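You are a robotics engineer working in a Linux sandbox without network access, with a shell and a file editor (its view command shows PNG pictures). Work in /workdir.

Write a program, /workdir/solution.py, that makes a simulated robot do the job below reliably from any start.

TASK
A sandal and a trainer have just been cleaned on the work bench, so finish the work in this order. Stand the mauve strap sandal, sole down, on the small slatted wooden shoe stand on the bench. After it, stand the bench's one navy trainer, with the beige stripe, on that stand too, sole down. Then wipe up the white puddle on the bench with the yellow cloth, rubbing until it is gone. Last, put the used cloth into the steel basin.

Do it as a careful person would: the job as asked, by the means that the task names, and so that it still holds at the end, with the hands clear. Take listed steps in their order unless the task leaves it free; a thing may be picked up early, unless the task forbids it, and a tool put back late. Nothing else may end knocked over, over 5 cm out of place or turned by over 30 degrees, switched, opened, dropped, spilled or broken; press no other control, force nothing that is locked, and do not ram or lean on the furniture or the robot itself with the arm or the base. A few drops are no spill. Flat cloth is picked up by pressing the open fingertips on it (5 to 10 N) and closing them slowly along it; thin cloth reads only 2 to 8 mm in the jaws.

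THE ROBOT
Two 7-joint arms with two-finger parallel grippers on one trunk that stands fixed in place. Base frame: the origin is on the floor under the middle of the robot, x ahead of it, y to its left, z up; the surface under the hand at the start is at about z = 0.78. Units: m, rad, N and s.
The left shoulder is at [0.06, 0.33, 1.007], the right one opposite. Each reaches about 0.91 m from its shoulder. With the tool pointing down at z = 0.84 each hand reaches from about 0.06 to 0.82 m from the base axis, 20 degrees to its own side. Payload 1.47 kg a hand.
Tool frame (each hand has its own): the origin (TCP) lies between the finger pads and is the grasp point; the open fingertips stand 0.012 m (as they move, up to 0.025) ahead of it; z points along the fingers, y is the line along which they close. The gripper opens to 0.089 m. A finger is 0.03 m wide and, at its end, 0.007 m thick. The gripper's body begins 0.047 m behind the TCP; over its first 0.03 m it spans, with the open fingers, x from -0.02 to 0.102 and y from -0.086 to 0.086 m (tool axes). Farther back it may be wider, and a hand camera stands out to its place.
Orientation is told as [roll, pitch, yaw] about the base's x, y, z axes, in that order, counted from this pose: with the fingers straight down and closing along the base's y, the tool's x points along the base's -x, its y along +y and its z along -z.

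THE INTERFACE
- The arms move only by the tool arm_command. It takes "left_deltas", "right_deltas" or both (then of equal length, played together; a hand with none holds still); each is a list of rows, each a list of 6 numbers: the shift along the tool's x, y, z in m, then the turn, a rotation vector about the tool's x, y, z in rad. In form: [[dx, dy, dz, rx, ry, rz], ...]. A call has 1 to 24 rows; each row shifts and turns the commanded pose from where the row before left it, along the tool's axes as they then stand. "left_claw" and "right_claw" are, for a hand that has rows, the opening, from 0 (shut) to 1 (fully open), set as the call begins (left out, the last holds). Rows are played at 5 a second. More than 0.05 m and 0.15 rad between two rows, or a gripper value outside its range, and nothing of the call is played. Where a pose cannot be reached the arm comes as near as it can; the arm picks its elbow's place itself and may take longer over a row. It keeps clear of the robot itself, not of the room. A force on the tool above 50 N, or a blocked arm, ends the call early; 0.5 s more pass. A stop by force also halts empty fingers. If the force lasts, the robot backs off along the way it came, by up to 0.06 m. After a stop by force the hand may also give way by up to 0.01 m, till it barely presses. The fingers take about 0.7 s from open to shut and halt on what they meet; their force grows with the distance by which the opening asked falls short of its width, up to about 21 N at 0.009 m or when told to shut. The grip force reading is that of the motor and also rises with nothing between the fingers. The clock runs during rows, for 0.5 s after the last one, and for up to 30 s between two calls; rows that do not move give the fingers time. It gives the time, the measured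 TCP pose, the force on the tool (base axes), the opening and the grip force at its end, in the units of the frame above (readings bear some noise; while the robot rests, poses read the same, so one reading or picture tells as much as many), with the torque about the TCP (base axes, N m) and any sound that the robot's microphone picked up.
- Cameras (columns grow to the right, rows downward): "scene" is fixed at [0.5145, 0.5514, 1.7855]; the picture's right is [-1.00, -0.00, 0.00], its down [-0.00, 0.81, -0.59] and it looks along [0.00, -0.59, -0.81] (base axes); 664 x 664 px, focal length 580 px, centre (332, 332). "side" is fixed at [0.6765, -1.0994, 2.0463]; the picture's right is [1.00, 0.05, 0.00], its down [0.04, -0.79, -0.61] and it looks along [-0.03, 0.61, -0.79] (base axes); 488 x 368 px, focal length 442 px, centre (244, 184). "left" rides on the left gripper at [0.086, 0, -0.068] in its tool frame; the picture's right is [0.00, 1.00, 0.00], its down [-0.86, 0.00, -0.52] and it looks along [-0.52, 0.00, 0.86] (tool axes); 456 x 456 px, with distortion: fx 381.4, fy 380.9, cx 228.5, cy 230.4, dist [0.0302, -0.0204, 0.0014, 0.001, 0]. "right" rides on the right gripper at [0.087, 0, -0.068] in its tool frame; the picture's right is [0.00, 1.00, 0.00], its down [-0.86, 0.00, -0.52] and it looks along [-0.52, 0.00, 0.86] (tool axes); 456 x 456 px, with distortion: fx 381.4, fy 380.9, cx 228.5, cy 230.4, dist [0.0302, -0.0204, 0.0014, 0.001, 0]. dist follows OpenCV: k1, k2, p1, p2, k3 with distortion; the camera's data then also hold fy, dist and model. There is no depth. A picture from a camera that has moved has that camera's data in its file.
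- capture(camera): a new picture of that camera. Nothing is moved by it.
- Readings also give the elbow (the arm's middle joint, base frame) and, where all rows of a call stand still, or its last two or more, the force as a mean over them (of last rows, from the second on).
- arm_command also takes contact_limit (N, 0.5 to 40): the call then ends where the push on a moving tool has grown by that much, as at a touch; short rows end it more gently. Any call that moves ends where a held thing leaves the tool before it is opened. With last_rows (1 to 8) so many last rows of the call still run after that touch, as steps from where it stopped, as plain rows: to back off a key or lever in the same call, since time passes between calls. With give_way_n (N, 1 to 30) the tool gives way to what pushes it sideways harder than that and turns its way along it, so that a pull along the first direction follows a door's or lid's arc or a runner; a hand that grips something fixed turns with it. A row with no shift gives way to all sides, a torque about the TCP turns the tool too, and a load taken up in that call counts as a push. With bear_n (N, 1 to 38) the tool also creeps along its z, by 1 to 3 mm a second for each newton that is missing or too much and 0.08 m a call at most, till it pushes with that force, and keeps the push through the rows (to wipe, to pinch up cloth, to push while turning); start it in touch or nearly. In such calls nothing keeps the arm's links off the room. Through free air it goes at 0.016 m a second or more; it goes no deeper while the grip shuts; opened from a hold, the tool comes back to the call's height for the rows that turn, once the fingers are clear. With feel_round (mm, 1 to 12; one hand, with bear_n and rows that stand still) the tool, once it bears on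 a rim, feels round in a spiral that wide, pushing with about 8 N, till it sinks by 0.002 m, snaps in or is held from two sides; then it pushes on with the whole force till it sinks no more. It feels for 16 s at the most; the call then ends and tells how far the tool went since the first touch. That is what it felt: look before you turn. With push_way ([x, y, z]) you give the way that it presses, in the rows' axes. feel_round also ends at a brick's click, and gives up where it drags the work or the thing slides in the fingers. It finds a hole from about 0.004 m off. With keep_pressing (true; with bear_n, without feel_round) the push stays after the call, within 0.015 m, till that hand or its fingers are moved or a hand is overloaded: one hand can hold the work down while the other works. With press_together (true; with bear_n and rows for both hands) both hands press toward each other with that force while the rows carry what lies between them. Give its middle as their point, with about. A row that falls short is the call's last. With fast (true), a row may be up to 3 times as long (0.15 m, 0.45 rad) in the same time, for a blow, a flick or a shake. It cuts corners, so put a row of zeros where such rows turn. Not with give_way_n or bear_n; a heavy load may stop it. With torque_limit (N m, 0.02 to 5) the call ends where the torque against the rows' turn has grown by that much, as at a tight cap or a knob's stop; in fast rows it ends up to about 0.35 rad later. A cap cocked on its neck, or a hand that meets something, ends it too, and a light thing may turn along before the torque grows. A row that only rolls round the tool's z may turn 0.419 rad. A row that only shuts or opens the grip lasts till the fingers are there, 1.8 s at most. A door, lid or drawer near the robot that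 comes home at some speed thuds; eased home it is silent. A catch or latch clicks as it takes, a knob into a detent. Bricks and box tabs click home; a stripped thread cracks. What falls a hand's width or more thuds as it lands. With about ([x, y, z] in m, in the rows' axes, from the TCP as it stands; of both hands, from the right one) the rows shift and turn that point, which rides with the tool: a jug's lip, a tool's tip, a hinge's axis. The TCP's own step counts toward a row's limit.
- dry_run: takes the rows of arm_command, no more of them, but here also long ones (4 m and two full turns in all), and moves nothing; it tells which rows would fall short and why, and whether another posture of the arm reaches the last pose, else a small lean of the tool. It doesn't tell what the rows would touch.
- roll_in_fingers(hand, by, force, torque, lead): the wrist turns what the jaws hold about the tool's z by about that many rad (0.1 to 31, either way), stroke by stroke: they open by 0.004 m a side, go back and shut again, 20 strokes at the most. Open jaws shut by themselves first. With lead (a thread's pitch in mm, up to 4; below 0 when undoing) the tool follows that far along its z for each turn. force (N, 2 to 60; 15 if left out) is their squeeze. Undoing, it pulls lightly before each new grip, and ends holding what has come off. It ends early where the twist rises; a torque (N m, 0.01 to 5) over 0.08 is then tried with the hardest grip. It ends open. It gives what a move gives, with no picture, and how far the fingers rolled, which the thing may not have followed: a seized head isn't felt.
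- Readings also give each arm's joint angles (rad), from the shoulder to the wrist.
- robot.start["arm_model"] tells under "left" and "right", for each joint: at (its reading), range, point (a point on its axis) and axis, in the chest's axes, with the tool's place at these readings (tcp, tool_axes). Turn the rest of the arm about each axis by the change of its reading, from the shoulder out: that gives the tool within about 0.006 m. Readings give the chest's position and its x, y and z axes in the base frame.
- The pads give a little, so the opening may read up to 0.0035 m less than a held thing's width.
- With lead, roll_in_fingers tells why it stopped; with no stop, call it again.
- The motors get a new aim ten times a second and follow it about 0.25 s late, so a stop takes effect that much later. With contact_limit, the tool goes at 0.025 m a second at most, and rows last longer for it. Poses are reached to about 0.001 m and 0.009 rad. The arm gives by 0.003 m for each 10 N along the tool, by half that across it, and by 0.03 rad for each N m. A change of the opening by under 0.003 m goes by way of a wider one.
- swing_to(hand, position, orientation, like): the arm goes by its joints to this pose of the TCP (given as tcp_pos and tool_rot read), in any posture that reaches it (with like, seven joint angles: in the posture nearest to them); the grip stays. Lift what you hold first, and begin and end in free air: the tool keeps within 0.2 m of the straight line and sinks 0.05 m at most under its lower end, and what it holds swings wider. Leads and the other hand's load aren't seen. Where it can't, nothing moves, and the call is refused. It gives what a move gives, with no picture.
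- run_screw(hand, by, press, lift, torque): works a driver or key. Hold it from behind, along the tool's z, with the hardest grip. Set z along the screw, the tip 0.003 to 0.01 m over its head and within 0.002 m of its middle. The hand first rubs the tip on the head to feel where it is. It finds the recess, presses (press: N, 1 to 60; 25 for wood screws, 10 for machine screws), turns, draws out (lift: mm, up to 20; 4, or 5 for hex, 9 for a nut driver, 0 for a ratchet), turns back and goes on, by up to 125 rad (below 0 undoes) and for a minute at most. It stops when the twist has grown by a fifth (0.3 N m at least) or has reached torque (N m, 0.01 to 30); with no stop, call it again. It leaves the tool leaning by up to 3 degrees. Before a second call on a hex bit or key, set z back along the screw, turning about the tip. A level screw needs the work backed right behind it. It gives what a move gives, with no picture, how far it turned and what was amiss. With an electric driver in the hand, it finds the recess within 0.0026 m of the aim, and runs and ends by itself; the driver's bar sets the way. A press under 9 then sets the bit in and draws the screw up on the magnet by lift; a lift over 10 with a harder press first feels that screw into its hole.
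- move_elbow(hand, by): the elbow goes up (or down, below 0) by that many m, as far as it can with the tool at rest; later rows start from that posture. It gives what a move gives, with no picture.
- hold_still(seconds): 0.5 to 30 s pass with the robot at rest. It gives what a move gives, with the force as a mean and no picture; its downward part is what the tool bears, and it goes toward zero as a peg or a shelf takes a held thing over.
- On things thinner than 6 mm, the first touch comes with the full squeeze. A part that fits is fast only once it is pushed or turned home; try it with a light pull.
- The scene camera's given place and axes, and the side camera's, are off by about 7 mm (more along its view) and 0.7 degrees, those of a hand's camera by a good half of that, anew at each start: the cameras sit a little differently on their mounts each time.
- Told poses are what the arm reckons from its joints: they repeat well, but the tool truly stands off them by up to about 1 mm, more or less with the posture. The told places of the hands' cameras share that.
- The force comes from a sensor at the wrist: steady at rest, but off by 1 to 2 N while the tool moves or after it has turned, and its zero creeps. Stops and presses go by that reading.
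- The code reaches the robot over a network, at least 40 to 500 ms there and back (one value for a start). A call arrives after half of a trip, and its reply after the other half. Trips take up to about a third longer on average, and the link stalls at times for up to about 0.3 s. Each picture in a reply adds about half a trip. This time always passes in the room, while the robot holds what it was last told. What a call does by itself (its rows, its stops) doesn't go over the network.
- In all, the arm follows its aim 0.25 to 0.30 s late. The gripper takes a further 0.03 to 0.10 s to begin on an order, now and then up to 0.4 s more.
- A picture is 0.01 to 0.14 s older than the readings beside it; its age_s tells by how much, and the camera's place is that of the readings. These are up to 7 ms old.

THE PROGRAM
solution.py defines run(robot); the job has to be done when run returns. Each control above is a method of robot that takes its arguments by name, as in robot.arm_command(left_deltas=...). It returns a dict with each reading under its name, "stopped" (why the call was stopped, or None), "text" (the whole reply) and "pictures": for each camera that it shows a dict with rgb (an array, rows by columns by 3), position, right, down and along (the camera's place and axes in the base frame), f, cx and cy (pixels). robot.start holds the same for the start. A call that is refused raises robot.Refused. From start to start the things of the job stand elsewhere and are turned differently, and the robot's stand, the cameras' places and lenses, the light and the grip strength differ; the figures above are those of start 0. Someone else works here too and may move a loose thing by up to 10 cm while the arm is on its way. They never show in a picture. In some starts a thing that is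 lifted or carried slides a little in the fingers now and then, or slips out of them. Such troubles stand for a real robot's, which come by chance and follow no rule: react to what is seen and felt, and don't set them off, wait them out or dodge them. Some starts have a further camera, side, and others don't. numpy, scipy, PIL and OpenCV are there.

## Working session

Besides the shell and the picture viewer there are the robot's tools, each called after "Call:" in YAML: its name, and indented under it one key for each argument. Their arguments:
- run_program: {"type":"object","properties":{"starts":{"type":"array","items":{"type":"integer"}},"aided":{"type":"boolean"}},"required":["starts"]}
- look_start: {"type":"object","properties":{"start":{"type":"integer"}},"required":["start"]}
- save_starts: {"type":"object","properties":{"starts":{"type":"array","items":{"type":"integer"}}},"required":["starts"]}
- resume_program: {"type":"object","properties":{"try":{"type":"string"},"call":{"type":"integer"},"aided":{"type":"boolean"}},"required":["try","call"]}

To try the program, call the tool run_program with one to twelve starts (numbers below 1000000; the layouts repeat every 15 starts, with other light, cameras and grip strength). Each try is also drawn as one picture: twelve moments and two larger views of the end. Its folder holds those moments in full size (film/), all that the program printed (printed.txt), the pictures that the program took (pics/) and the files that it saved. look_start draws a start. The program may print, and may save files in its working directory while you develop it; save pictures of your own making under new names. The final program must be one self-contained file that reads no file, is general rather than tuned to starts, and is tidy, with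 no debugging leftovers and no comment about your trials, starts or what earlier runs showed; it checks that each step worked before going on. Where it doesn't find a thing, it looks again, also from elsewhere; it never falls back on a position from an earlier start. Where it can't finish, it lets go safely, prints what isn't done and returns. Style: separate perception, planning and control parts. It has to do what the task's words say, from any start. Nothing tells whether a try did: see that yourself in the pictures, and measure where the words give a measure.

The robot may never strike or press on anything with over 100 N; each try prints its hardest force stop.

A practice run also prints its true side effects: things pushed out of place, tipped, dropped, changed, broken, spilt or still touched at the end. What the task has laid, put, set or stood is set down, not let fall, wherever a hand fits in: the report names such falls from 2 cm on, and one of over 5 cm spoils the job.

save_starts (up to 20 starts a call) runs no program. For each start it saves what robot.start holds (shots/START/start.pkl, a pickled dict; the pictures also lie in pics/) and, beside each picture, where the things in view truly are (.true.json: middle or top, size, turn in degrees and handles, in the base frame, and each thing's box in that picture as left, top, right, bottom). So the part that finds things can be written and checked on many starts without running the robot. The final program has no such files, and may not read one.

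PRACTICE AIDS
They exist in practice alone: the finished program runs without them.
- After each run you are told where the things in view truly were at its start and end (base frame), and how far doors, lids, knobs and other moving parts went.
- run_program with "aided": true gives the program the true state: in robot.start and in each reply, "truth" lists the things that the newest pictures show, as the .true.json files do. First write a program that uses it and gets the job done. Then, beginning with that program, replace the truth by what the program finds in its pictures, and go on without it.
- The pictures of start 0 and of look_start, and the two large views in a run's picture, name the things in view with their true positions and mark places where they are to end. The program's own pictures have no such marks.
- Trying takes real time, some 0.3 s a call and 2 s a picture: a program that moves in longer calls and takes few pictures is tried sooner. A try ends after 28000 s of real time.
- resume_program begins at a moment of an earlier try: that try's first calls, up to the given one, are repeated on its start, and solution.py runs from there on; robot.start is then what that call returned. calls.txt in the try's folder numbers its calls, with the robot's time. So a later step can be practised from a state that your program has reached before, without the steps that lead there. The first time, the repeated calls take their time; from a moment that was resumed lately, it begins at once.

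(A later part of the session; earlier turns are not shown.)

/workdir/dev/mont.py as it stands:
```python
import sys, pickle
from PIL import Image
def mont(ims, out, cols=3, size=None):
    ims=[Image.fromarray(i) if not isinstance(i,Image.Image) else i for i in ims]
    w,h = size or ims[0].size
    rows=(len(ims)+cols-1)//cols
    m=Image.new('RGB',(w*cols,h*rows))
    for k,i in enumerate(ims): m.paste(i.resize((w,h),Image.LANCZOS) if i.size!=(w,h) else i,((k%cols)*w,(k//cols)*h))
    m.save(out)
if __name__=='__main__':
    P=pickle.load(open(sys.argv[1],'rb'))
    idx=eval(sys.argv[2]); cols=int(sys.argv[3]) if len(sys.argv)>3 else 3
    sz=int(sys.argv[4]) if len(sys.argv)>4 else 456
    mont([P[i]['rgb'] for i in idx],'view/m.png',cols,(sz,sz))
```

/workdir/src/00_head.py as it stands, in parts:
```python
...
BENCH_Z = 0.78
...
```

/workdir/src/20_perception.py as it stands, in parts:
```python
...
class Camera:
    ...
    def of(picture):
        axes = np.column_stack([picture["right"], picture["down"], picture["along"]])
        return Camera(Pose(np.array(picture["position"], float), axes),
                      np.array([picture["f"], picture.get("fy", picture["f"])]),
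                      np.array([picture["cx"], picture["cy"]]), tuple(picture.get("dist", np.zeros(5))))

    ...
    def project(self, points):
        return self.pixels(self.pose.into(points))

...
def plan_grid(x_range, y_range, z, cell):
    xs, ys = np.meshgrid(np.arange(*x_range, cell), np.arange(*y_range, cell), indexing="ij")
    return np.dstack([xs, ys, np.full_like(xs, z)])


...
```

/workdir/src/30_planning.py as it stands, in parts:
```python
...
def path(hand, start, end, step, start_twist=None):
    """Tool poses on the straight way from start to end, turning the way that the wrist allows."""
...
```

View /workdir/start0/pics/000_scene.png

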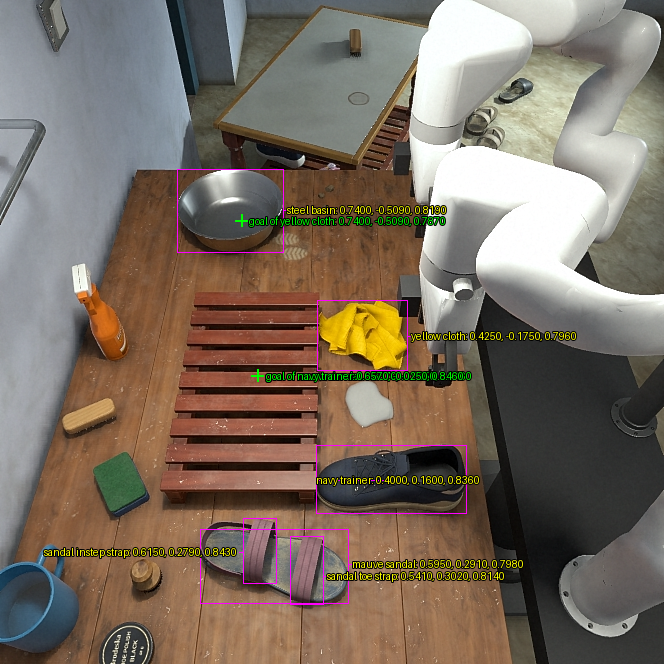

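Call:
run_program:
  starts: [0,1]
  aided: true

```text
start 0: the program ran to its end; ended at 210 s after 96 calls; force stops 0; side effects: none; picture: runs/005_start0/film.png
truly, at the start (base frame, m): mauve sandal middle [0.595, 0.291, 0.798], turned 78.0 degrees; slatted shoe stand top [0.657, -0.025, 0.846], turned -90.0 degrees; navy trainer middle [0.4, 0.16, 0.836], turned -90.0 degrees; yellow cloth middle [0.425, -0.175, 0.796], its own corners [[0.345, -0.16, 0.781], [0.419, -0.229, 0.78], [0.522, -0.212, 0.815], [0.399, -0.127, 0.802]], 21% lying open; steel basin middle [0.74, -0.509, 0.819], turned -119.0 degrees; sandal toe strap middle [0.541, 0.302, 0.814], its own corners [[0.547, 0.252, 0.786], [0.567, 0.346, 0.786], [0.535, 0.352, 0.786], [0.516, 0.259, 0.786]], 70% lying open; sandal instep strap middle [0.615, 0.279, 0.843], its own corners [[0.623, 0.244, 0.804], [0.638, 0.319, 0.804], [0.609, 0.326, 0.804], [0.593, 0.251, 0.804]], 51% lying open
truly, at the end (base frame, m): mauve sandal middle [0.655, 0.12, 0.864], turned 98.0 degrees; slatted shoe stand top [0.657, -0.025, 0.846], turned -90.0 degrees; navy trainer middle [0.651, -0.126, 0.902], turned -89.0 degrees; yellow cloth middle [0.745, -0.512, 0.806], its own corners [[0.805, -0.544, 0.785], [0.719, -0.518, 0.785], [0.712, -0.467, 0.787], [0.753, -0.574, 0.819]], 12% lying open; steel basin middle [0.74, -0.509, 0.819], turned -119.0 degrees; crumb of dried mud middle [0.506, -0.647, 0.787], turned 30.0 degrees
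truly, parts that move: small spray bottle trigger turns from 0 (shut) to 20 (open) degrees: -0 at the start, -0 to -0 on the way, -0 at the end; light switch rocker turns from -7 (shut) to 7 (open) degrees: 7 at the start, 7 to 7 on the way, 7 at the end
 -1.253]  
   pic 22 scene
[157] rub 0.3658 10
      160 arm_ r  p[0.4317, -0.009, 0.845] w0.0043 F[0.0, 0.4, 0.1] q[0.368, 0.248, 0.356, 2.124, -0.126, 0.787, -0.976]  
      163 arm_ r {'contact_limit': 4} p[0.4326, -0.0079, 0.8124] w0.0043 F[0.1, 0.2, 0.2] q[0.379, 0.318, 0.342, 2.14, -0.166, 0.707, -0.948] STOP stopped in row 5 (right hand): the force on the tool changed by as much as was asked; the  
      168 arm_ r {'bear_n': 7} p[0.4186, -0.0402, 0.807] w0.0043 F[-0.4, -2.4, 8.1] q[0.321, 0.241, 0.36, 2.271, -0.147, 0.646, -0.99]  
      173 arm_ r {'bear_n': 7} p[0.3821, 0.0431, 0.8069] w0.0043 F[-1.0, 0.5, 6.9] q[0.45, 0.339, 0.417, 2.147, -0.215, 0.689, -0.77]  
      175 arm_ r {'bear_n': 7} p[0.4324, -0.0084, 0.8071] w0.0043 F[-0.8, 1.8, 6.4] q[0.333, 0.33, 0.386, 2.152, -0.194, 0.684, -0.93]  
      177 arm_ r  p[0.432, -0.0083, 1.0032] w0.0043 F[0.2, -0.1, -0.4] q[0.291, 0.058, 0.435, 1.874, -0.028, 1.215, -1.045]  
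      179 arm_ r  p[0.3716, -0.208, 1.0026] w0.0043 F[0.0, 0.0, -0.6] q[0.178, -0.492, 0.166, 2.396, 0.08, 1.234, -1.482]  
   pic 23 scene
[179] drop 0.7175 [ 0.735 -0.507  0.825]
      185 arm_ r  p[0.719, -0.4967, 1.0478] w0.0043 F[0.8, -0.6, -0.6] q[-0.195, 0.456, -0.068, 1.312, 0.028, 1.038, -0.084]  
      186 arm_ r  p[0.7337, -0.5077, 1.049] w0.0043 F[0.4, -0.3, -0.8] q[-0.202, 0.518, -0.08, 1.218, 0.047, 1.058, -0.021]  
   pic 24 scene
[186] recheck basin [ 0.738 -0.5    0.78 ] 0deg m0.55 k0.78 a0.92 s1.00 ERR [-7.  7.  0.] 29 tilt 0 False
      196 arm_ r {'contact_limit': 6} p[0.7338, -0.5082, 0.8245] w0.0043 F[0.0, -0.1, 0.8] q[-0.208, 0.712, -0.061, 1.569, 0.072, 0.515, -0.044]  
      197 arm_ r {'right_claw': 0.6} p[0.7336, -0.5083, 0.8243] w0.0536 F[0.1, -0.2, 0.0] q[-0.208, 0.712, -0.061, 1.569, 0.072, 0.515, -0.044]  
      200 arm_ r  p[0.7332, -0.5079, 1.0503] w0.0536 F[-0.1, -0.2, 0.1] q[-0.204, 0.518, -0.08, 1.218, 0.047, 1.061, -0.023]  
      201 arm_ r {'right_claw': 1.0} p[0.7332, -0.5079, 1.0503] w0.0887 F[-0.2, -0.2, 0.2] q[-0.204, 0.518, -0.08, 1.216, 0.049, 1.061, -0.023]  
      202 arm_ r  p[0.7069, -0.5012, 1.0423] w0.0887 F[0.0, 0.0, 0.3] q[-0.187, 0.288, -0.082, 1.663, 0.045, 0.668, -0.028]  
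   pic 25 right
[202] sight basin None
      206 arm_ r  p[0.4076, -0.0456, 1.0106] w0.0887 F[0.2, 0.1, -0.1] q[0.316, -0.456, 0.363, 2.529, 0.311, 0.532, -0.222]  
   pic 26 right
      210 arm_ r  p[0.1752, -0.6912, 1.0877] w0.0887 F[0.1, 0.3, 0.0] q[-0.548, -0.41, -0.564, 2.025, -0.218, 1.473, 0.208]

start 1: the program ran to its end; ended at 253 s after 96 calls; force stops 0; side effects: none; picture: runs/005_start1/film.png
truly, at the start (base frame, m): mauve sandal middle [0.461, 0.556, 0.798], turned 81.0 degrees; slatted shoe stand top [0.607, 0.225, 0.846], turned -90.0 degrees; navy trainer middle [0.35, 0.41, 0.836], turned -90.0 degrees; yellow cloth middle [0.375, 0.075, 0.796], its own corners [[0.295, 0.09, 0.781], [0.369, 0.021, 0.78], [0.472, 0.038, 0.815], [0.349, 0.123, 0.802]], 21% lying open; steel basin middle [0.761, -0.252, 0.819], turned -153.0 degrees; sandal instep strap middle [0.481, 0.545, 0.843], its own corners [[0.491, 0.511, 0.804], [0.503, 0.587, 0.804], [0.473, 0.591, 0.804], [0.461, 0.516, 0.804]], 51% lying open; sandal toe strap middle [0.407, 0.565, 0.814], its own corners [[0.415, 0.515, 0.786], [0.43, 0.609, 0.786], [0.398, 0.614, 0.786], [0.383, 0.52, 0.786]], 71% lying open; sandal heel strap middle [0.543, 0.54, 0.818], its own corners [[0.495, 0.51, 0.807], [0.507, 0.586, 0.807], [0.507, 0.586, 0.829], [0.495, 0.51, 0.829]], 24% lying open; slatted shoe stand middle [0.607, 0.225, 0.813], turned -90.0 degrees; crumb of dried mud middle [0.465, -0.32, 0.786], turned -50.0 degrees
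truly, at the end (base frame, m): mauve sandal middle [0.611, 0.367, 0.864], turned 91.0 degrees; slatted shoe stand top [0.607, 0.225, 0.846], turned -90.0 degrees; navy trainer middle [0.612, 0.195, 0.902], turned -90.0 degrees; yellow cloth middle [0.767, -0.243, 0.806], its own corners [[0.855, -0.258, 0.8], [0.776, -0.265, 0.784], [0.714, -0.235, 0.784], [0.808, -0.309, 0.823]], 12% lying open; steel basin middle [0.761, -0.252, 0.819], turned -153.0 degrees
truly, parts that move: small spray bottle trigger turns from 0 (shut) to 20 (open) degrees: -0 at the start, -0 to -0 on the way, -0 at the end; light switch rocker turns from -7 (shut) to 7 (open) degrees: 7 at the start, 7 to 7 on the way, 7 at the end
] rub 1.2210 10
      194 arm_ r  p[0.3781, 0.2352, 0.8429] w0.0048 F[-0.4, -0.1, -0.1] q[0.698, 0.602, 0.414, 1.723, -0.377, 0.606, -0.042]  
      197 arm_ r {'contact_limit': 4} p[0.3782, 0.2358, 0.8102] w0.0048 F[0.2, 0.3, 2.3] q[0.719, 0.658, 0.382, 1.731, -0.41, 0.539, -0.017] STOP stopped in row 5 (right hand): the force on the tool changed by as much as was asked; the  
      202 arm_ r {'bear_n': 7} p[0.3657, 0.2048, 0.8087] w0.0048 F[0.2, -3.9, 8.8] q[0.688, 0.567, 0.382, 1.885, -0.403, 0.473, -0.012]  
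      208 arm_ r {'bear_n': 7} p[0.3279, 0.2883, 0.8089] w0.0048 F[-0.8, 1.6, 4.7] q[0.874, 0.728, 0.351, 1.606, -0.429, 0.59, 0.098]  
      210 arm_ r {'bear_n': 7} p[0.3762, 0.237, 0.8089] w0.0048 F[-2.5, 1.9, 7.7] q[0.724, 0.66, 0.375, 1.737, -0.403, 0.525, -0.021]  
      213 arm_ r  p[0.378, 0.2354, 1.0038] w0.0048 F[0.0, 0.1, -0.1] q[0.665, 0.426, 0.49, 1.513, -0.239, 0.977, -0.14]  
      215 arm_ r  p[0.3183, 0.0353, 1.0025] w0.0048 F[0.2, 0.1, -0.4] q[0.482, -0.319, 0.422, 2.32, 0.237, 0.853, -0.567]  
   pic 23 scene
[215] drop 0.7347 [ 0.756 -0.253  0.825]
      221 arm_ r  p[0.7577, -0.2521, 1.0496] w0.0048 F[-0.2, 0.0, -0.6] q[0.079, 0.532, 0.047, 1.199, -0.03, 1.054, 0.014]  
   pic 24 scene
[221] recheck basin [ 0.759 -0.245  0.78 ] 0deg m0.70 k0.85 a0.79 s1.00 ERR [-7.  1.  0.] 63 tilt 0 False
      232 arm_ r {'contact_limit': 6} p[0.7582, -0.2523, 0.8256] w0.0048 F[0.0, -0.1, 0.1] q[0.08, 0.726, 0.037, 1.543, -0.044, 0.518, 0.024]  
      234 arm_ r {'right_claw': 0.6} p[0.7583, -0.2524, 0.8258] w0.0532 F[0.1, -0.4, -0.1] q[0.08, 0.724, 0.037, 1.543, -0.044, 0.52, 0.023]  
      237 arm_ r  p[0.7572, -0.2526, 1.0512] w0.0532 F[0.0, -0.2, -0.1] q[0.079, 0.534, 0.047, 1.194, -0.028, 1.061, 0.01]  
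      238 arm_ r {'right_claw': 1.0} p[0.7572, -0.2527, 1.0512] w0.0887 F[0.3, -0.1, -0.1] q[0.079, 0.534, 0.047, 1.194, -0.028, 1.061, 0.01]  
      240 arm_ r  p[0.7308, -0.2551, 1.0435] w0.0887 F[0.2, 0.0, -0.1] q[0.068, 0.304, 0.051, 1.639, -0.024, 0.67, 0.01]  
   pic 25 right
[240] sight basin None
      245 arm_ r  p[0.3677, 0.1984, 1.0105] w0.0887 F[0.1, -0.6, -0.4] q[0.552, 0.138, 0.51, 1.976, -0.129, 0.525, 0.086]  
   pic 26 right
      251 arm_ r  p[0.1791, -0.6925, 1.0871] w0.0887 F[0.1, 0.1, -0.2] q[-0.257, -0.499, -0.763, 2.014, -0.337, 1.506, 0.319]  
      253 move r {'hand': 'right', 'by': 0.019177149350616318} p[0.1796, -0.6916, 1.0866] w0.0887 F[0.3, 0.0, -0.3] q[-0.682, -0.374, -0.461, 2.026, -0.164, 1.456, 0.155]
```

```bash
cd /workdir && cut -c1-170 runs/005_start0/printed.txt | head -130
```

```text
      6 arm_ l  p[0.234, 0.5255, 1.1096] w0.0887 F[0.5, 0.7, -0.2] q[-0.269, -0.785, -0.337, 2.231, -0.236, 1.662, -0.569]  
      8 arm_ l  p[0.177, 0.692, 1.0854] w0.0887 F[0.5, 0.2, -0.1] q[-0.611, -0.389, -0.52, 2.028, -0.188, 1.461, 0.178]  
      14 arm_ r  p[0.2298, -0.5372, 1.1006] w0.0887 F[0.6, -0.4, -0.4] q[-0.136, -0.822, -0.44, 2.241, -0.318, 1.665, -0.51]  
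      17 arm_ r  p[0.1772, -0.6911, 1.0858] w0.0887 F[0.7, -0.4, -0.5] q[-0.466, -0.428, -0.623, 2.026, -0.246, 1.477, 0.236]  
   pic 0 scene
[17] sight shoe stand [ 0.673 -0.017  0.78 ] 90deg m0.74 k0.81 a0.98 s1.00 ERR [-8. 16.  0.] 180 tilt None
   pic 1 scene
[17] sight shoe stand [ 0.673 -0.017  0.78 ] 90deg m0.74 k0.81 a0.99 s1.00 ERR [-8. 16.  0.] -180 tilt None
      22 arm_ l  p[0.6124, 0.0171, 1.1777] w0.0887 F[0.6, 0.8, 0.6] q[0.14, 0.101, 0.401, 1.588, -0.066, 0.834, 0.038]  
   pic 2 left
[22] sight shoe stand [ 0.655 -0.024  0.78 ] 90deg m0.42 k0.60 a1.00 s0.89 ERR [-1. -2.  0.] -180 tilt 0
[22] sight sandal [0.591 0.292 0.78 ] 167deg m0.94 k0.39 a0.77 s1.00 ERR [4. 0. 0.] -1 tilt 0
[22] sight trainer [0.398 0.16  0.78 ] 1deg m0.81 k0.68 a0.93 s1.00 ERR [-2. -0.  0.] 1 tilt 0
[22] sight basin [ 0.738 -0.503  0.78 ] 0deg m1.00 k1.00 a0.82 s1.00 ERR [-5.  4.  0.] 29 tilt 0
   pic 3 scene
[22] sight sandal [0.592 0.292 0.78 ] 168deg m0.93 k0.40 a0.81 s1.00 ERR [ 4. -0.  0.] -0 tilt 0
      27 arm_ l  p[0.558, 0.2951, 1.0465] w0.0887 F[0.4, 0.9, 0.2] q[-0.077, -0.286, 0.138, 2.307, 0.075, 0.597, -0.059]  
   pic 4 left
[27] sight sandal [0.594 0.29  0.78 ] 168deg m0.94 k0.40 a0.86 s1.00 ERR [1. 1. 0.] -0 tilt 0
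[27] plan left hold hd 180 lean 10.0 slot [ 0.14  -0.     0.066] 90 cost 1.69
      29 arm_ l  p[0.6153, 0.2842, 1.0081] w0.0887 F[0.5, 0.8, 0.0] q[-0.068, 0.14, 0.152, 1.805, 0.002, 1.025, -0.133]  
      31 arm_ l  p[0.6144, 0.2844, 0.921] w0.0887 F[0.5, 0.8, 0.2] q[-0.063, 0.215, 0.147, 1.965, -0.01, 0.789, -0.126]  
   pic 5 left
[31] hover sandal [0.593 0.291 0.78 ] 168deg m0.93 k0.42 a0.82 s1.00 ERR [2. 1. 0.] -0 tilt 0
      32 arm_ l  p[0.6132, 0.2843, 0.9014] w0.0887 F[0.6, 0.6, 0.3] q[-0.063, 0.239, 0.147, 1.991, -0.014, 0.742, -0.134]  
      35 arm_ l {'contact_limit': 5} p[0.6138, 0.2843, 0.8466] w0.0887 F[-0.1, 0.1, 0.2] q[-0.056, 0.33, 0.136, 2.04, -0.031, 0.602, -0.124]  
      38 arm_ l {'left_claw': 0.0} p[0.6138, 0.2842, 0.8464] w0.0043 F[0.0, -0.1, 0.1] q[-0.054, 0.33, 0.136, 2.04, -0.033, 0.602, -0.124]  
      40 arm_ l  p[0.6132, 0.2845, 0.8845] w0.004 F[-0.1, 0.1, -1.7] q[-0.059, 0.264, 0.141, 2.011, -0.019, 0.698, -0.133]  
      44 arm_ l  p[0.6758, 0.1151, 0.9732] w0.004 F[-0.2, 0.1, -1.7] q[0.218, 0.508, 0.183, 1.389, -0.166, 1.091, 0.436]  
   pic 6 scene
[44] recheck shoe stand [ 0.655 -0.025  0.78 ] 90deg m0.45 k0.52 a0.93 s0.37 ERR [ 0. -2.  0.] -180 tilt 0 False
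      47 arm_ l {'contact_limit': 5} p[0.6753, 0.1142, 0.9103] w0.004 F[0.9, -0.8, 1.0] q[0.22, 0.55, 0.171, 1.506, -0.183, 0.932, 0.457]  
[47] set down True
      49 arm_ l {'left_claw': 1.0} p[0.6752, 0.1143, 0.9086] w0.0883 F[-0.2, 0.1, -0.2] q[0.225, 0.555, 0.168, 1.501, -0.188, 0.937, 0.463]  
      51 arm_ l  p[0.6763, 0.1144, 1.0084] w0.0883 F[-0.3, 0.0, -0.3] q[0.234, 0.506, 0.175, 1.292, -0.162, 1.194, 0.428]  
      53 arm_ l  p[0.6215, 0.1277, 1.1125] w0.0883 F[-0.1, 0.2, 0.1] q[0.117, 0.014, 0.23, 1.812, -0.007, 0.792, 0.003]  
   pic 7 left
[53] sight sandal [0.653 0.119 0.846] -173deg m0.91 k0.38 a0.63 s1.00 ERR [ 2.  0. -0.] -1 tilt 0
   pic 8 scene
[53] sight trainer [0.399 0.161 0.78 ] 1deg m0.81 k0.64 a0.91 s0.99 ERR [-1.  1.  0.] 1 tilt 0
      58 arm_ l  p[0.1759, 0.6925, 1.0855] w0.0883 F[-0.1, -0.2, -0.1] q[-0.627, -0.389, -0.51, 2.03, -0.185, 1.457, 0.176]  
      63 arm_ r  p[0.3782, 0.1336, 1.0698] w0.0887 F[0.8, -0.3, -0.3] q[0.265, -0.112, 0.679, 2.044, 0.127, 0.667, -0.089]  
   pic 9 right
[63] sight trainer [0.402 0.162 0.78 ] 1deg m0.81 k0.64 a0.92 s1.00 ERR [2. 2. 0.] 1 tilt 0
[63] plan right hold hd 0 lean -0.0 slot [-0.105  0.     0.066] -90 cost 1.89
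      66 arm_ r  p[0.3881, 0.163, 1.0085] w0.0887 F[0.7, -0.4, -0.5] q[0.538, 0.471, 0.606, 1.377, -0.267, 1.374, 1.134]  
      68 arm_ r  p[0.388, 0.1622, 0.9147] w0.0887 F[0.9, -0.3, -0.4] q[0.529, 0.515, 0.571, 1.583, -0.302, 1.131, 1.162]  
   pic 10 right
[68] hover trainer [0.404 0.159 0.78 ] -0deg m0.92 k0.88 a0.66 s0.60 ERR [ 4. -1.  0.] -0 tilt 0
      70 arm_ r  p[0.3901, 0.1586, 0.8945] w0.0887 F[0.6, -0.6, -0.4] q[0.527, 0.531, 0.559, 1.62, -0.311, 1.08, 1.175]  
      73 arm_ r {'contact_limit': 5} p[0.3904, 0.1592, 0.8394] w0.0887 F[0.0, -0.1, 0.0] q[0.524, 0.609, 0.553, 1.674, -0.375, 0.967, 1.216]  
      74 arm_ r {'right_claw': 0.0} p[0.3905, 0.1587, 0.8396] w0.0787 F[0.2, 0.2, 0.0] q[0.522, 0.607, 0.553, 1.676, -0.375, 0.965, 1.216]  
      76 arm_ r  p[0.3753, 0.1591, 0.8772] w0.0787 F[0.3, -0.2, -2.4] q[0.52, 0.529, 0.579, 1.681, -0.332, 1.03, 1.213]  
      81 arm_ r  p[0.6419, -0.1289, 0.9711] w0.0787 F[0.2, 0.1, -1.8] q[0.028, 0.545, 0.431, 1.335, -0.227, 1.309, 0.457]  
      82 arm_ r  p[0.6415, -0.1287, 0.9253] w0.0787 F[0.1, 0.0, -2.4] q[0.024, 0.565, 0.417, 1.433, -0.237, 1.192, 0.468]  
   pic 11 scene
[82] recheck shoe stand [ 0.655 -0.023  0.78 ] 90deg m0.37 k0.42 a0.99 s0.93 ERR [-2. -2.  0.] 180 tilt 0 False
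      84 arm_ r {'contact_limit': 5} p[0.642, -0.1283, 0.9058] w0.0787 F[-0.1, 0.0, -2.2] q[0.026, 0.583, 0.41, 1.464, -0.244, 1.145, 0.473] STOP stopped in row 4 (right 
[84] set down True
      85 arm_ r {'right_claw': 1.0} p[0.6421, -0.1283, 0.9061] w0.0887 F[-0.2, 0.0, -0.4] q[0.028, 0.583, 0.41, 1.463, -0.244, 1.147, 0.473]  
      87 arm_ r  p[0.6419, -0.1282, 1.0098] w0.0887 F[-0.1, 0.0, -0.2] q[0.058, 0.541, 0.414, 1.222, -0.213, 1.419, 0.445]  
      89 arm_ r  p[0.6235, -0.1401, 1.1362] w0.0887 F[0.0, 0.1, -0.1] q[-0.133, 0.01, 0.459, 1.747, -0.005, 0.864, 0.002]  
   pic 12 right
[89] sight trainer [ 0.654 -0.125  0.846] 1deg m0.82 k0.67 a0.92 s1.00 ERR [ 3.  1. -0.] -0 tilt 0
   pic 13 scene
   pic 14 scene
[89] sight basin [ 0.74  -0.502  0.78 ] 0deg m0.99 k1.00 a0.97 s0.45 ERR [-3.  6.  0.] 29 tilt 0
   pic 15 scene
      94 arm_ r  p[0.7071, -0.4948, 1.0417] w0.0887 F[-0.2, 0.3, 0.0] q[-0.372, 0.288, 0.14, 1.665, -0.066, 0.674, 0.042]  
   pic 16 right
[94] sight basin [ 0.742 -0.509  0.78 ] 0deg m1.00 k1.00 a0.95 s1.00 ERR [1. 1. 0.] 29 tilt 0
      97 arm_ r  p[0.4045, -0.0289, 1.0106] w0.0887 F[0.1, 0.3, -0.2] q[0.143, -0.463, 0.557, 2.494, 0.459, 0.557, -0.333]  
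   pic 17 right
[97] puddle right [ 0.434 -0.008  0.78 ] 0.0068
   pic 18 scene
      99 arm_ r  p[0.4062, -0.1503, 1.0259] w0.0887 F[-0.1, 0.5, 0.0] q[0.01, -0.674, 0.407, 2.559, 0.394, 0.82, -0.297]  
   pic 19 right
[99] cloth [ 0.426 -0.174  0.805] 0.0218 0.2159
      104 arm_ r  p[0.4266, -0.1735, 1.0097] w0.0887 F[-0.3, 0.3, 0.1] q[0.262, -0.264, 0.126, 2.189, 0.037, 1.216, -1.866]  
      106 arm_ r  p[0.4262, -0.1735, 0.8919] w0.0887 F[-0.2, 0.3, -0.3] q[0.267, -0.136, 0.134, 2.419, 0.026, 0.859, -1.852]  
   pic 20 right
      107 arm_ r  p[0.4254, -0.1735, 0.8417] w0.0887 F[-0.4, 0.4, -0.1] q[0.267, -0.031, 0.138, 2.477, 0.01, 0.698, -1.84]  
      110 arm_ r {'contact_limit': 4} p[0.4264, -0.1729, 0.7949] w0.0887 F[0.0, 0.1, 1.9] q[0.265, 0.093, 0.136, 2.503, -0.021, 0.55, -1.815] STOP stopped in row 6 (right
      117 arm_ r {'right_claw': 0.0, 'bear_n': 5} p[0.4267, -0.1732, 0.8085] w0.0059 F[0.4, -0.3, 4.3] q[0.265, 0.052, 0.14, 2.503, -0.014, 0.583, -1.817]  
      119 arm_ r  p[0.4266, -0.1734, 0.9662] w0.0043 F[0.3, 0.1, -0.3] q[0.267, -0.234, 0.127, 2.288, 0.035, 1.087, -1.861]  
[119] rub 0.0785 8
      122 arm_ r  p[0.4301, -0.0093, 0.8424] w0.0043 F[0.2, -0.3, -0.1] q[0.396, 0.25, 0.326, 2.128, -0.106, 0.784, -0.714]  
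      124 arm_ r {'contact_limit': 4} p[0.4302, -0.0088, 0.8112] w0.0043 F[-0.5, 0.7, 1.7] q[0.405, 0.314, 0.314, 2.147, -0.14, 0.705, -0.689] STOP stopped in row 5 (righ
      130 arm_ r {'bear_n': 7} p[0.4208, 0.005, 0.8076] w0.0043 F[-1.4, 1.3, 4.8] q[0.41, 0.328, 0.342, 2.143, -0.161, 0.693, -0.646]  
      131 arm_ r {'bear_n': 7} p[0.4323, -0.0063, 0.8075] w0.0043 F[-1.7, 1.5, 6.6] q[0.387, 0.33, 0.333, 2.142, -0.157, 0.691, -0.679]  
      133 arm_ r  p[0.4318, -0.0072, 1.0037] w0.0043 F[-0.1, 0.1, -0.2] q[0.347, 0.063, 0.375, 1.866, -0.019, 1.223, -0.768]  
      135 arm_ r  p[0.3733, -0.208, 1.0032] w0.0043 F[-0.1, 0.4, -0.3] q[0.222, -0.476, 0.126, 2.384, 0.063, 1.239, -1.185]  
   pic 21 scene
[135] rub 0.7659 12
      138 arm_ r  p[0.4295, -0.0114, 0.8443] w0.0043 F[0.2, 0.1, 0.0] q[0.349, 0.168, 0.363, 2.278, -0.112, 0.572, -0.712]  
      141 arm_ r {'contact_limit': 4} p[0.4303, -0.0113, 0.8129] w0.0043 F[-0.3, 0.6, 1.7] q[0.363, 0.241, 0.342, 2.292, -0.171, 0.489, -0.67] STOP stopped in row 5 (righ
      146 arm_ r {'bear_n': 7} p[0.47, -0.0094, 0.8085] w0.0043 F[-0.5, 2.1, 5.1] q[0.326, 0.339, 0.333, 2.173, -0.197, 0.511, -0.709]  
      152 arm_ r {'bear_n': 7} p[0.4271, -0.0113, 0.8084] w0.0043 F[-2.3, -2.4, 8.1] q[0.333, 0.251, 0.374, 2.302, -0.197, 0.475, -0.644]  
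      152 arm_ r {'bear_n': 7} p[0.4274, -0.0109, 0.8084] w0.0043 F[-2.2, -2.3, 7.9] q[0.333, 0.251, 0.374, 2.3, -0.197, 0.476, -0.644]  
      155 arm_ r  p[0.4276, -0.0122, 1.0058] w0.0043 F[0.1, 0.1, -0.4] q[0.283, -0.08, 0.417, 2.047, 0.04, 1.026, -0.82]  
      157 arm_ r  p[0.3668, -0.2123, 1.0053] w0.0043 F[-0.1, -0.2, -0.4] q[0.213, -0.627, 0.099, 2.517, 0.127, 1.122, -1.253]  
   pic 22 scene
[157] rub 0.3658 10
      160 arm_ r  p[0.4317, -0.009, 0.845] w0.0043 F[0.0, 0.4, 0.1] q[0.368, 0.248, 0.356, 2.124, -0.126, 0.787, -0.976]  
      163 arm_ r {'contact_limit': 4} p[0.4326, -0.0079, 0.8124] w0.0043 F[0.1, 0.2, 0.2] q[0.379, 0.318, 0.342, 2.14, -0.166, 0.707, -0.948] STOP stopped in row 5 (right
      168 arm_ r {'bear_n': 7} p[0.4186, -0.0402, 0.807] w0.0043 F[-0.4, -2.4, 8.1] q[0.321, 0.241, 0.36, 2.271, -0.147, 0.646, -0.99]  
      173 arm_ r {'bear_n': 7} p[0.3821, 0.0431, 0.8069] w0.0043 F[-1.0, 0.5, 6.9] q[0.45, 0.339, 0.417, 2.147, -0.215, 0.689, -0.77]  
      175 arm_ r {'bear_n': 7} p[0.4324, -0.0084, 0.8071] w0.0043 F[-0.8, 1.8, 6.4] q[0.333, 0.33, 0.386, 2.152, -0.194, 0.684, -0.93]  
      177 arm_ r  p[0.432, -0.0083, 1.0032] w0.0043 F[0.2, -0.1, -0.4] q[0.291, 0.058, 0.435, 1.874, -0.028, 1.215, -1.045]  
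      179 arm_ r  p[0.3716, -0.208, 1.0026] w0.0043 F[0.0, 0.0, -0.6] q[0.178, -0.492, 0.166, 2.396, 0.08, 1.234, -1.482]  
   pic 23 scene
[179] drop 0.7175 [ 0.735 -0.507  0.825]
      185 arm_ r  p[0.719, -0.4967, 1.0478] w0.0043 F[0.8, -0.6, -0.6] q[-0.195, 0.456, -0.068, 1.312, 0.028, 1.038, -0.084]  
      186 arm_ r  p[0.7337, -0.5077, 1.049] w0.0043 F[0.4, -0.3, -0.8] q[-0.202, 0.518, -0.08, 1.218, 0.047, 1.058, -0.021]  
   pic 24 scene
[186] recheck basin [ 0.738 -0.5    0.78 ] 0deg m0.55 k0.78 a0.92 s1.00 ERR [-7.  7.  0.] 29 tilt 0 False
      196 arm_ r {'contact_limit': 6} p[0.7338, -0.5082, 0.8245] w0.0043 F[0.0, -0.1, 0.8] q[-0.208, 0.712, -0.061, 1.569, 0.072, 0.515, -0.044]  
      197 arm_ r {'right_claw': 0.6} p[0.7336, -0.5083, 0.8243] w0.0536 F[0.1, -0.2, 0.0] q[-0.208, 0.712, -0.061, 1.569, 0.072, 0.515, -0.044]  
      200 arm_ r  p[0.7332, -0.5079, 1.0503] w0.0536 F[-0.1, -0.2, 0.1] q[-0.204, 0.518, -0.08, 1.218, 0.047, 1.061, -0.023]  
      201 arm_ r {'right_claw': 1.0} p[0.7332, -0.5079, 1.0503] w0.0887 F[-0.2, -0.2, 0.2] q[-0.204, 0.518, -0.08, 1.216, 0.049, 1.061, -0.023]  
      202 arm_ r  p[0.7069, -0.5012, 1.0423] w0.0887 F[0.0, 0.0, 0.3] q[-0.187, 0.288, -0.082, 1.663, 0.045, 0.668, -0.028]  
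   pic 25 right
[202] sight basin None
      206 arm_ r  p[0.4076, -0.0456, 1.0106] w0.0887 F[0.2, 0.1, -0.1] q[0.316, -0.456, 0.363, 2.529, 0.311, 0.532, -0.222]  
   pic 26 right
      210 arm_ r  p[0.1752, -0.6912, 1.0877] w0.0887 F[0.1, 0.3, 0.0] q[-0.548, -0.41, -0.564, 2.025, -0.218, 1.473, 0.208]  
```

View /workdir/runs/005_start0/film.png

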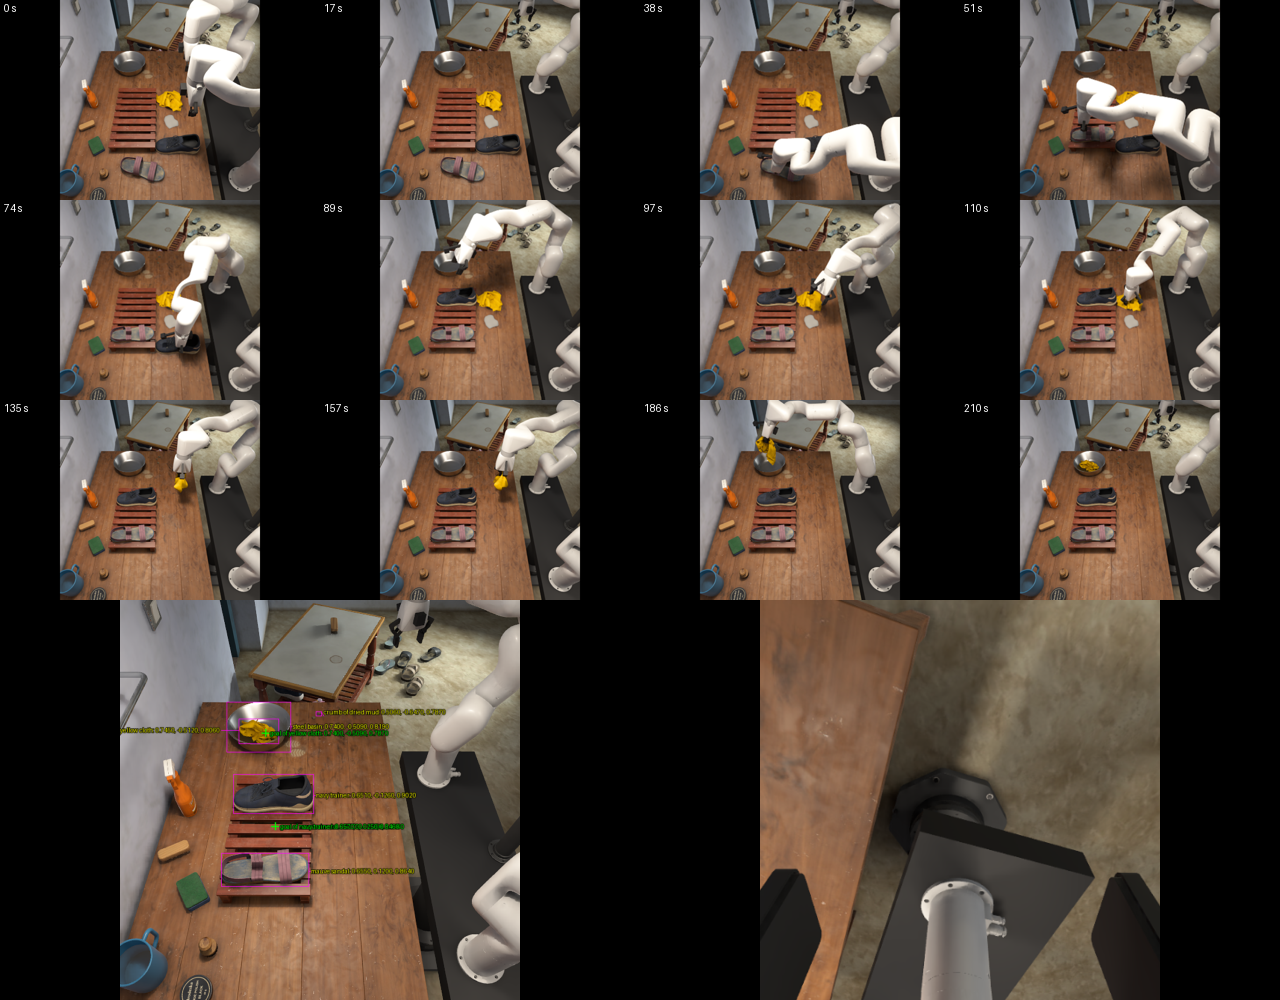

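```bash
cd /workdir && python3 - <<'E'
import pickle,sys,numpy as np
sys.path.insert(0,'dev')
from common import *
ims=[]
for r,(sx,sy) in (('005_start0',(0.657,-0.025)),('005_start1',(0.607,0.225))):
    P=pickle.load(open(f'runs/{r}/pics.pkl','rb'))
    for i in (13,21,22,23,17,26):
        p=P[i]; cam=Camera.of(p); c=np.array([sx-0.222,sy+0.01])
        g=plan_grid((c[0]-0.15,c[0]+0.15),(c[1]-0.15,c[1]+0.15),BENCH_Z,0.001)
        px=cam.project(g).astype(np.float32)
        ims.append(cv2.remap(p['rgb'],px[...,0],px[...,1],cv2.INTER_CUBIC)[:300,:300][::-1,::-1].copy())
mont(ims,'view/m.png',6)
E
```

```text
(no output)
```

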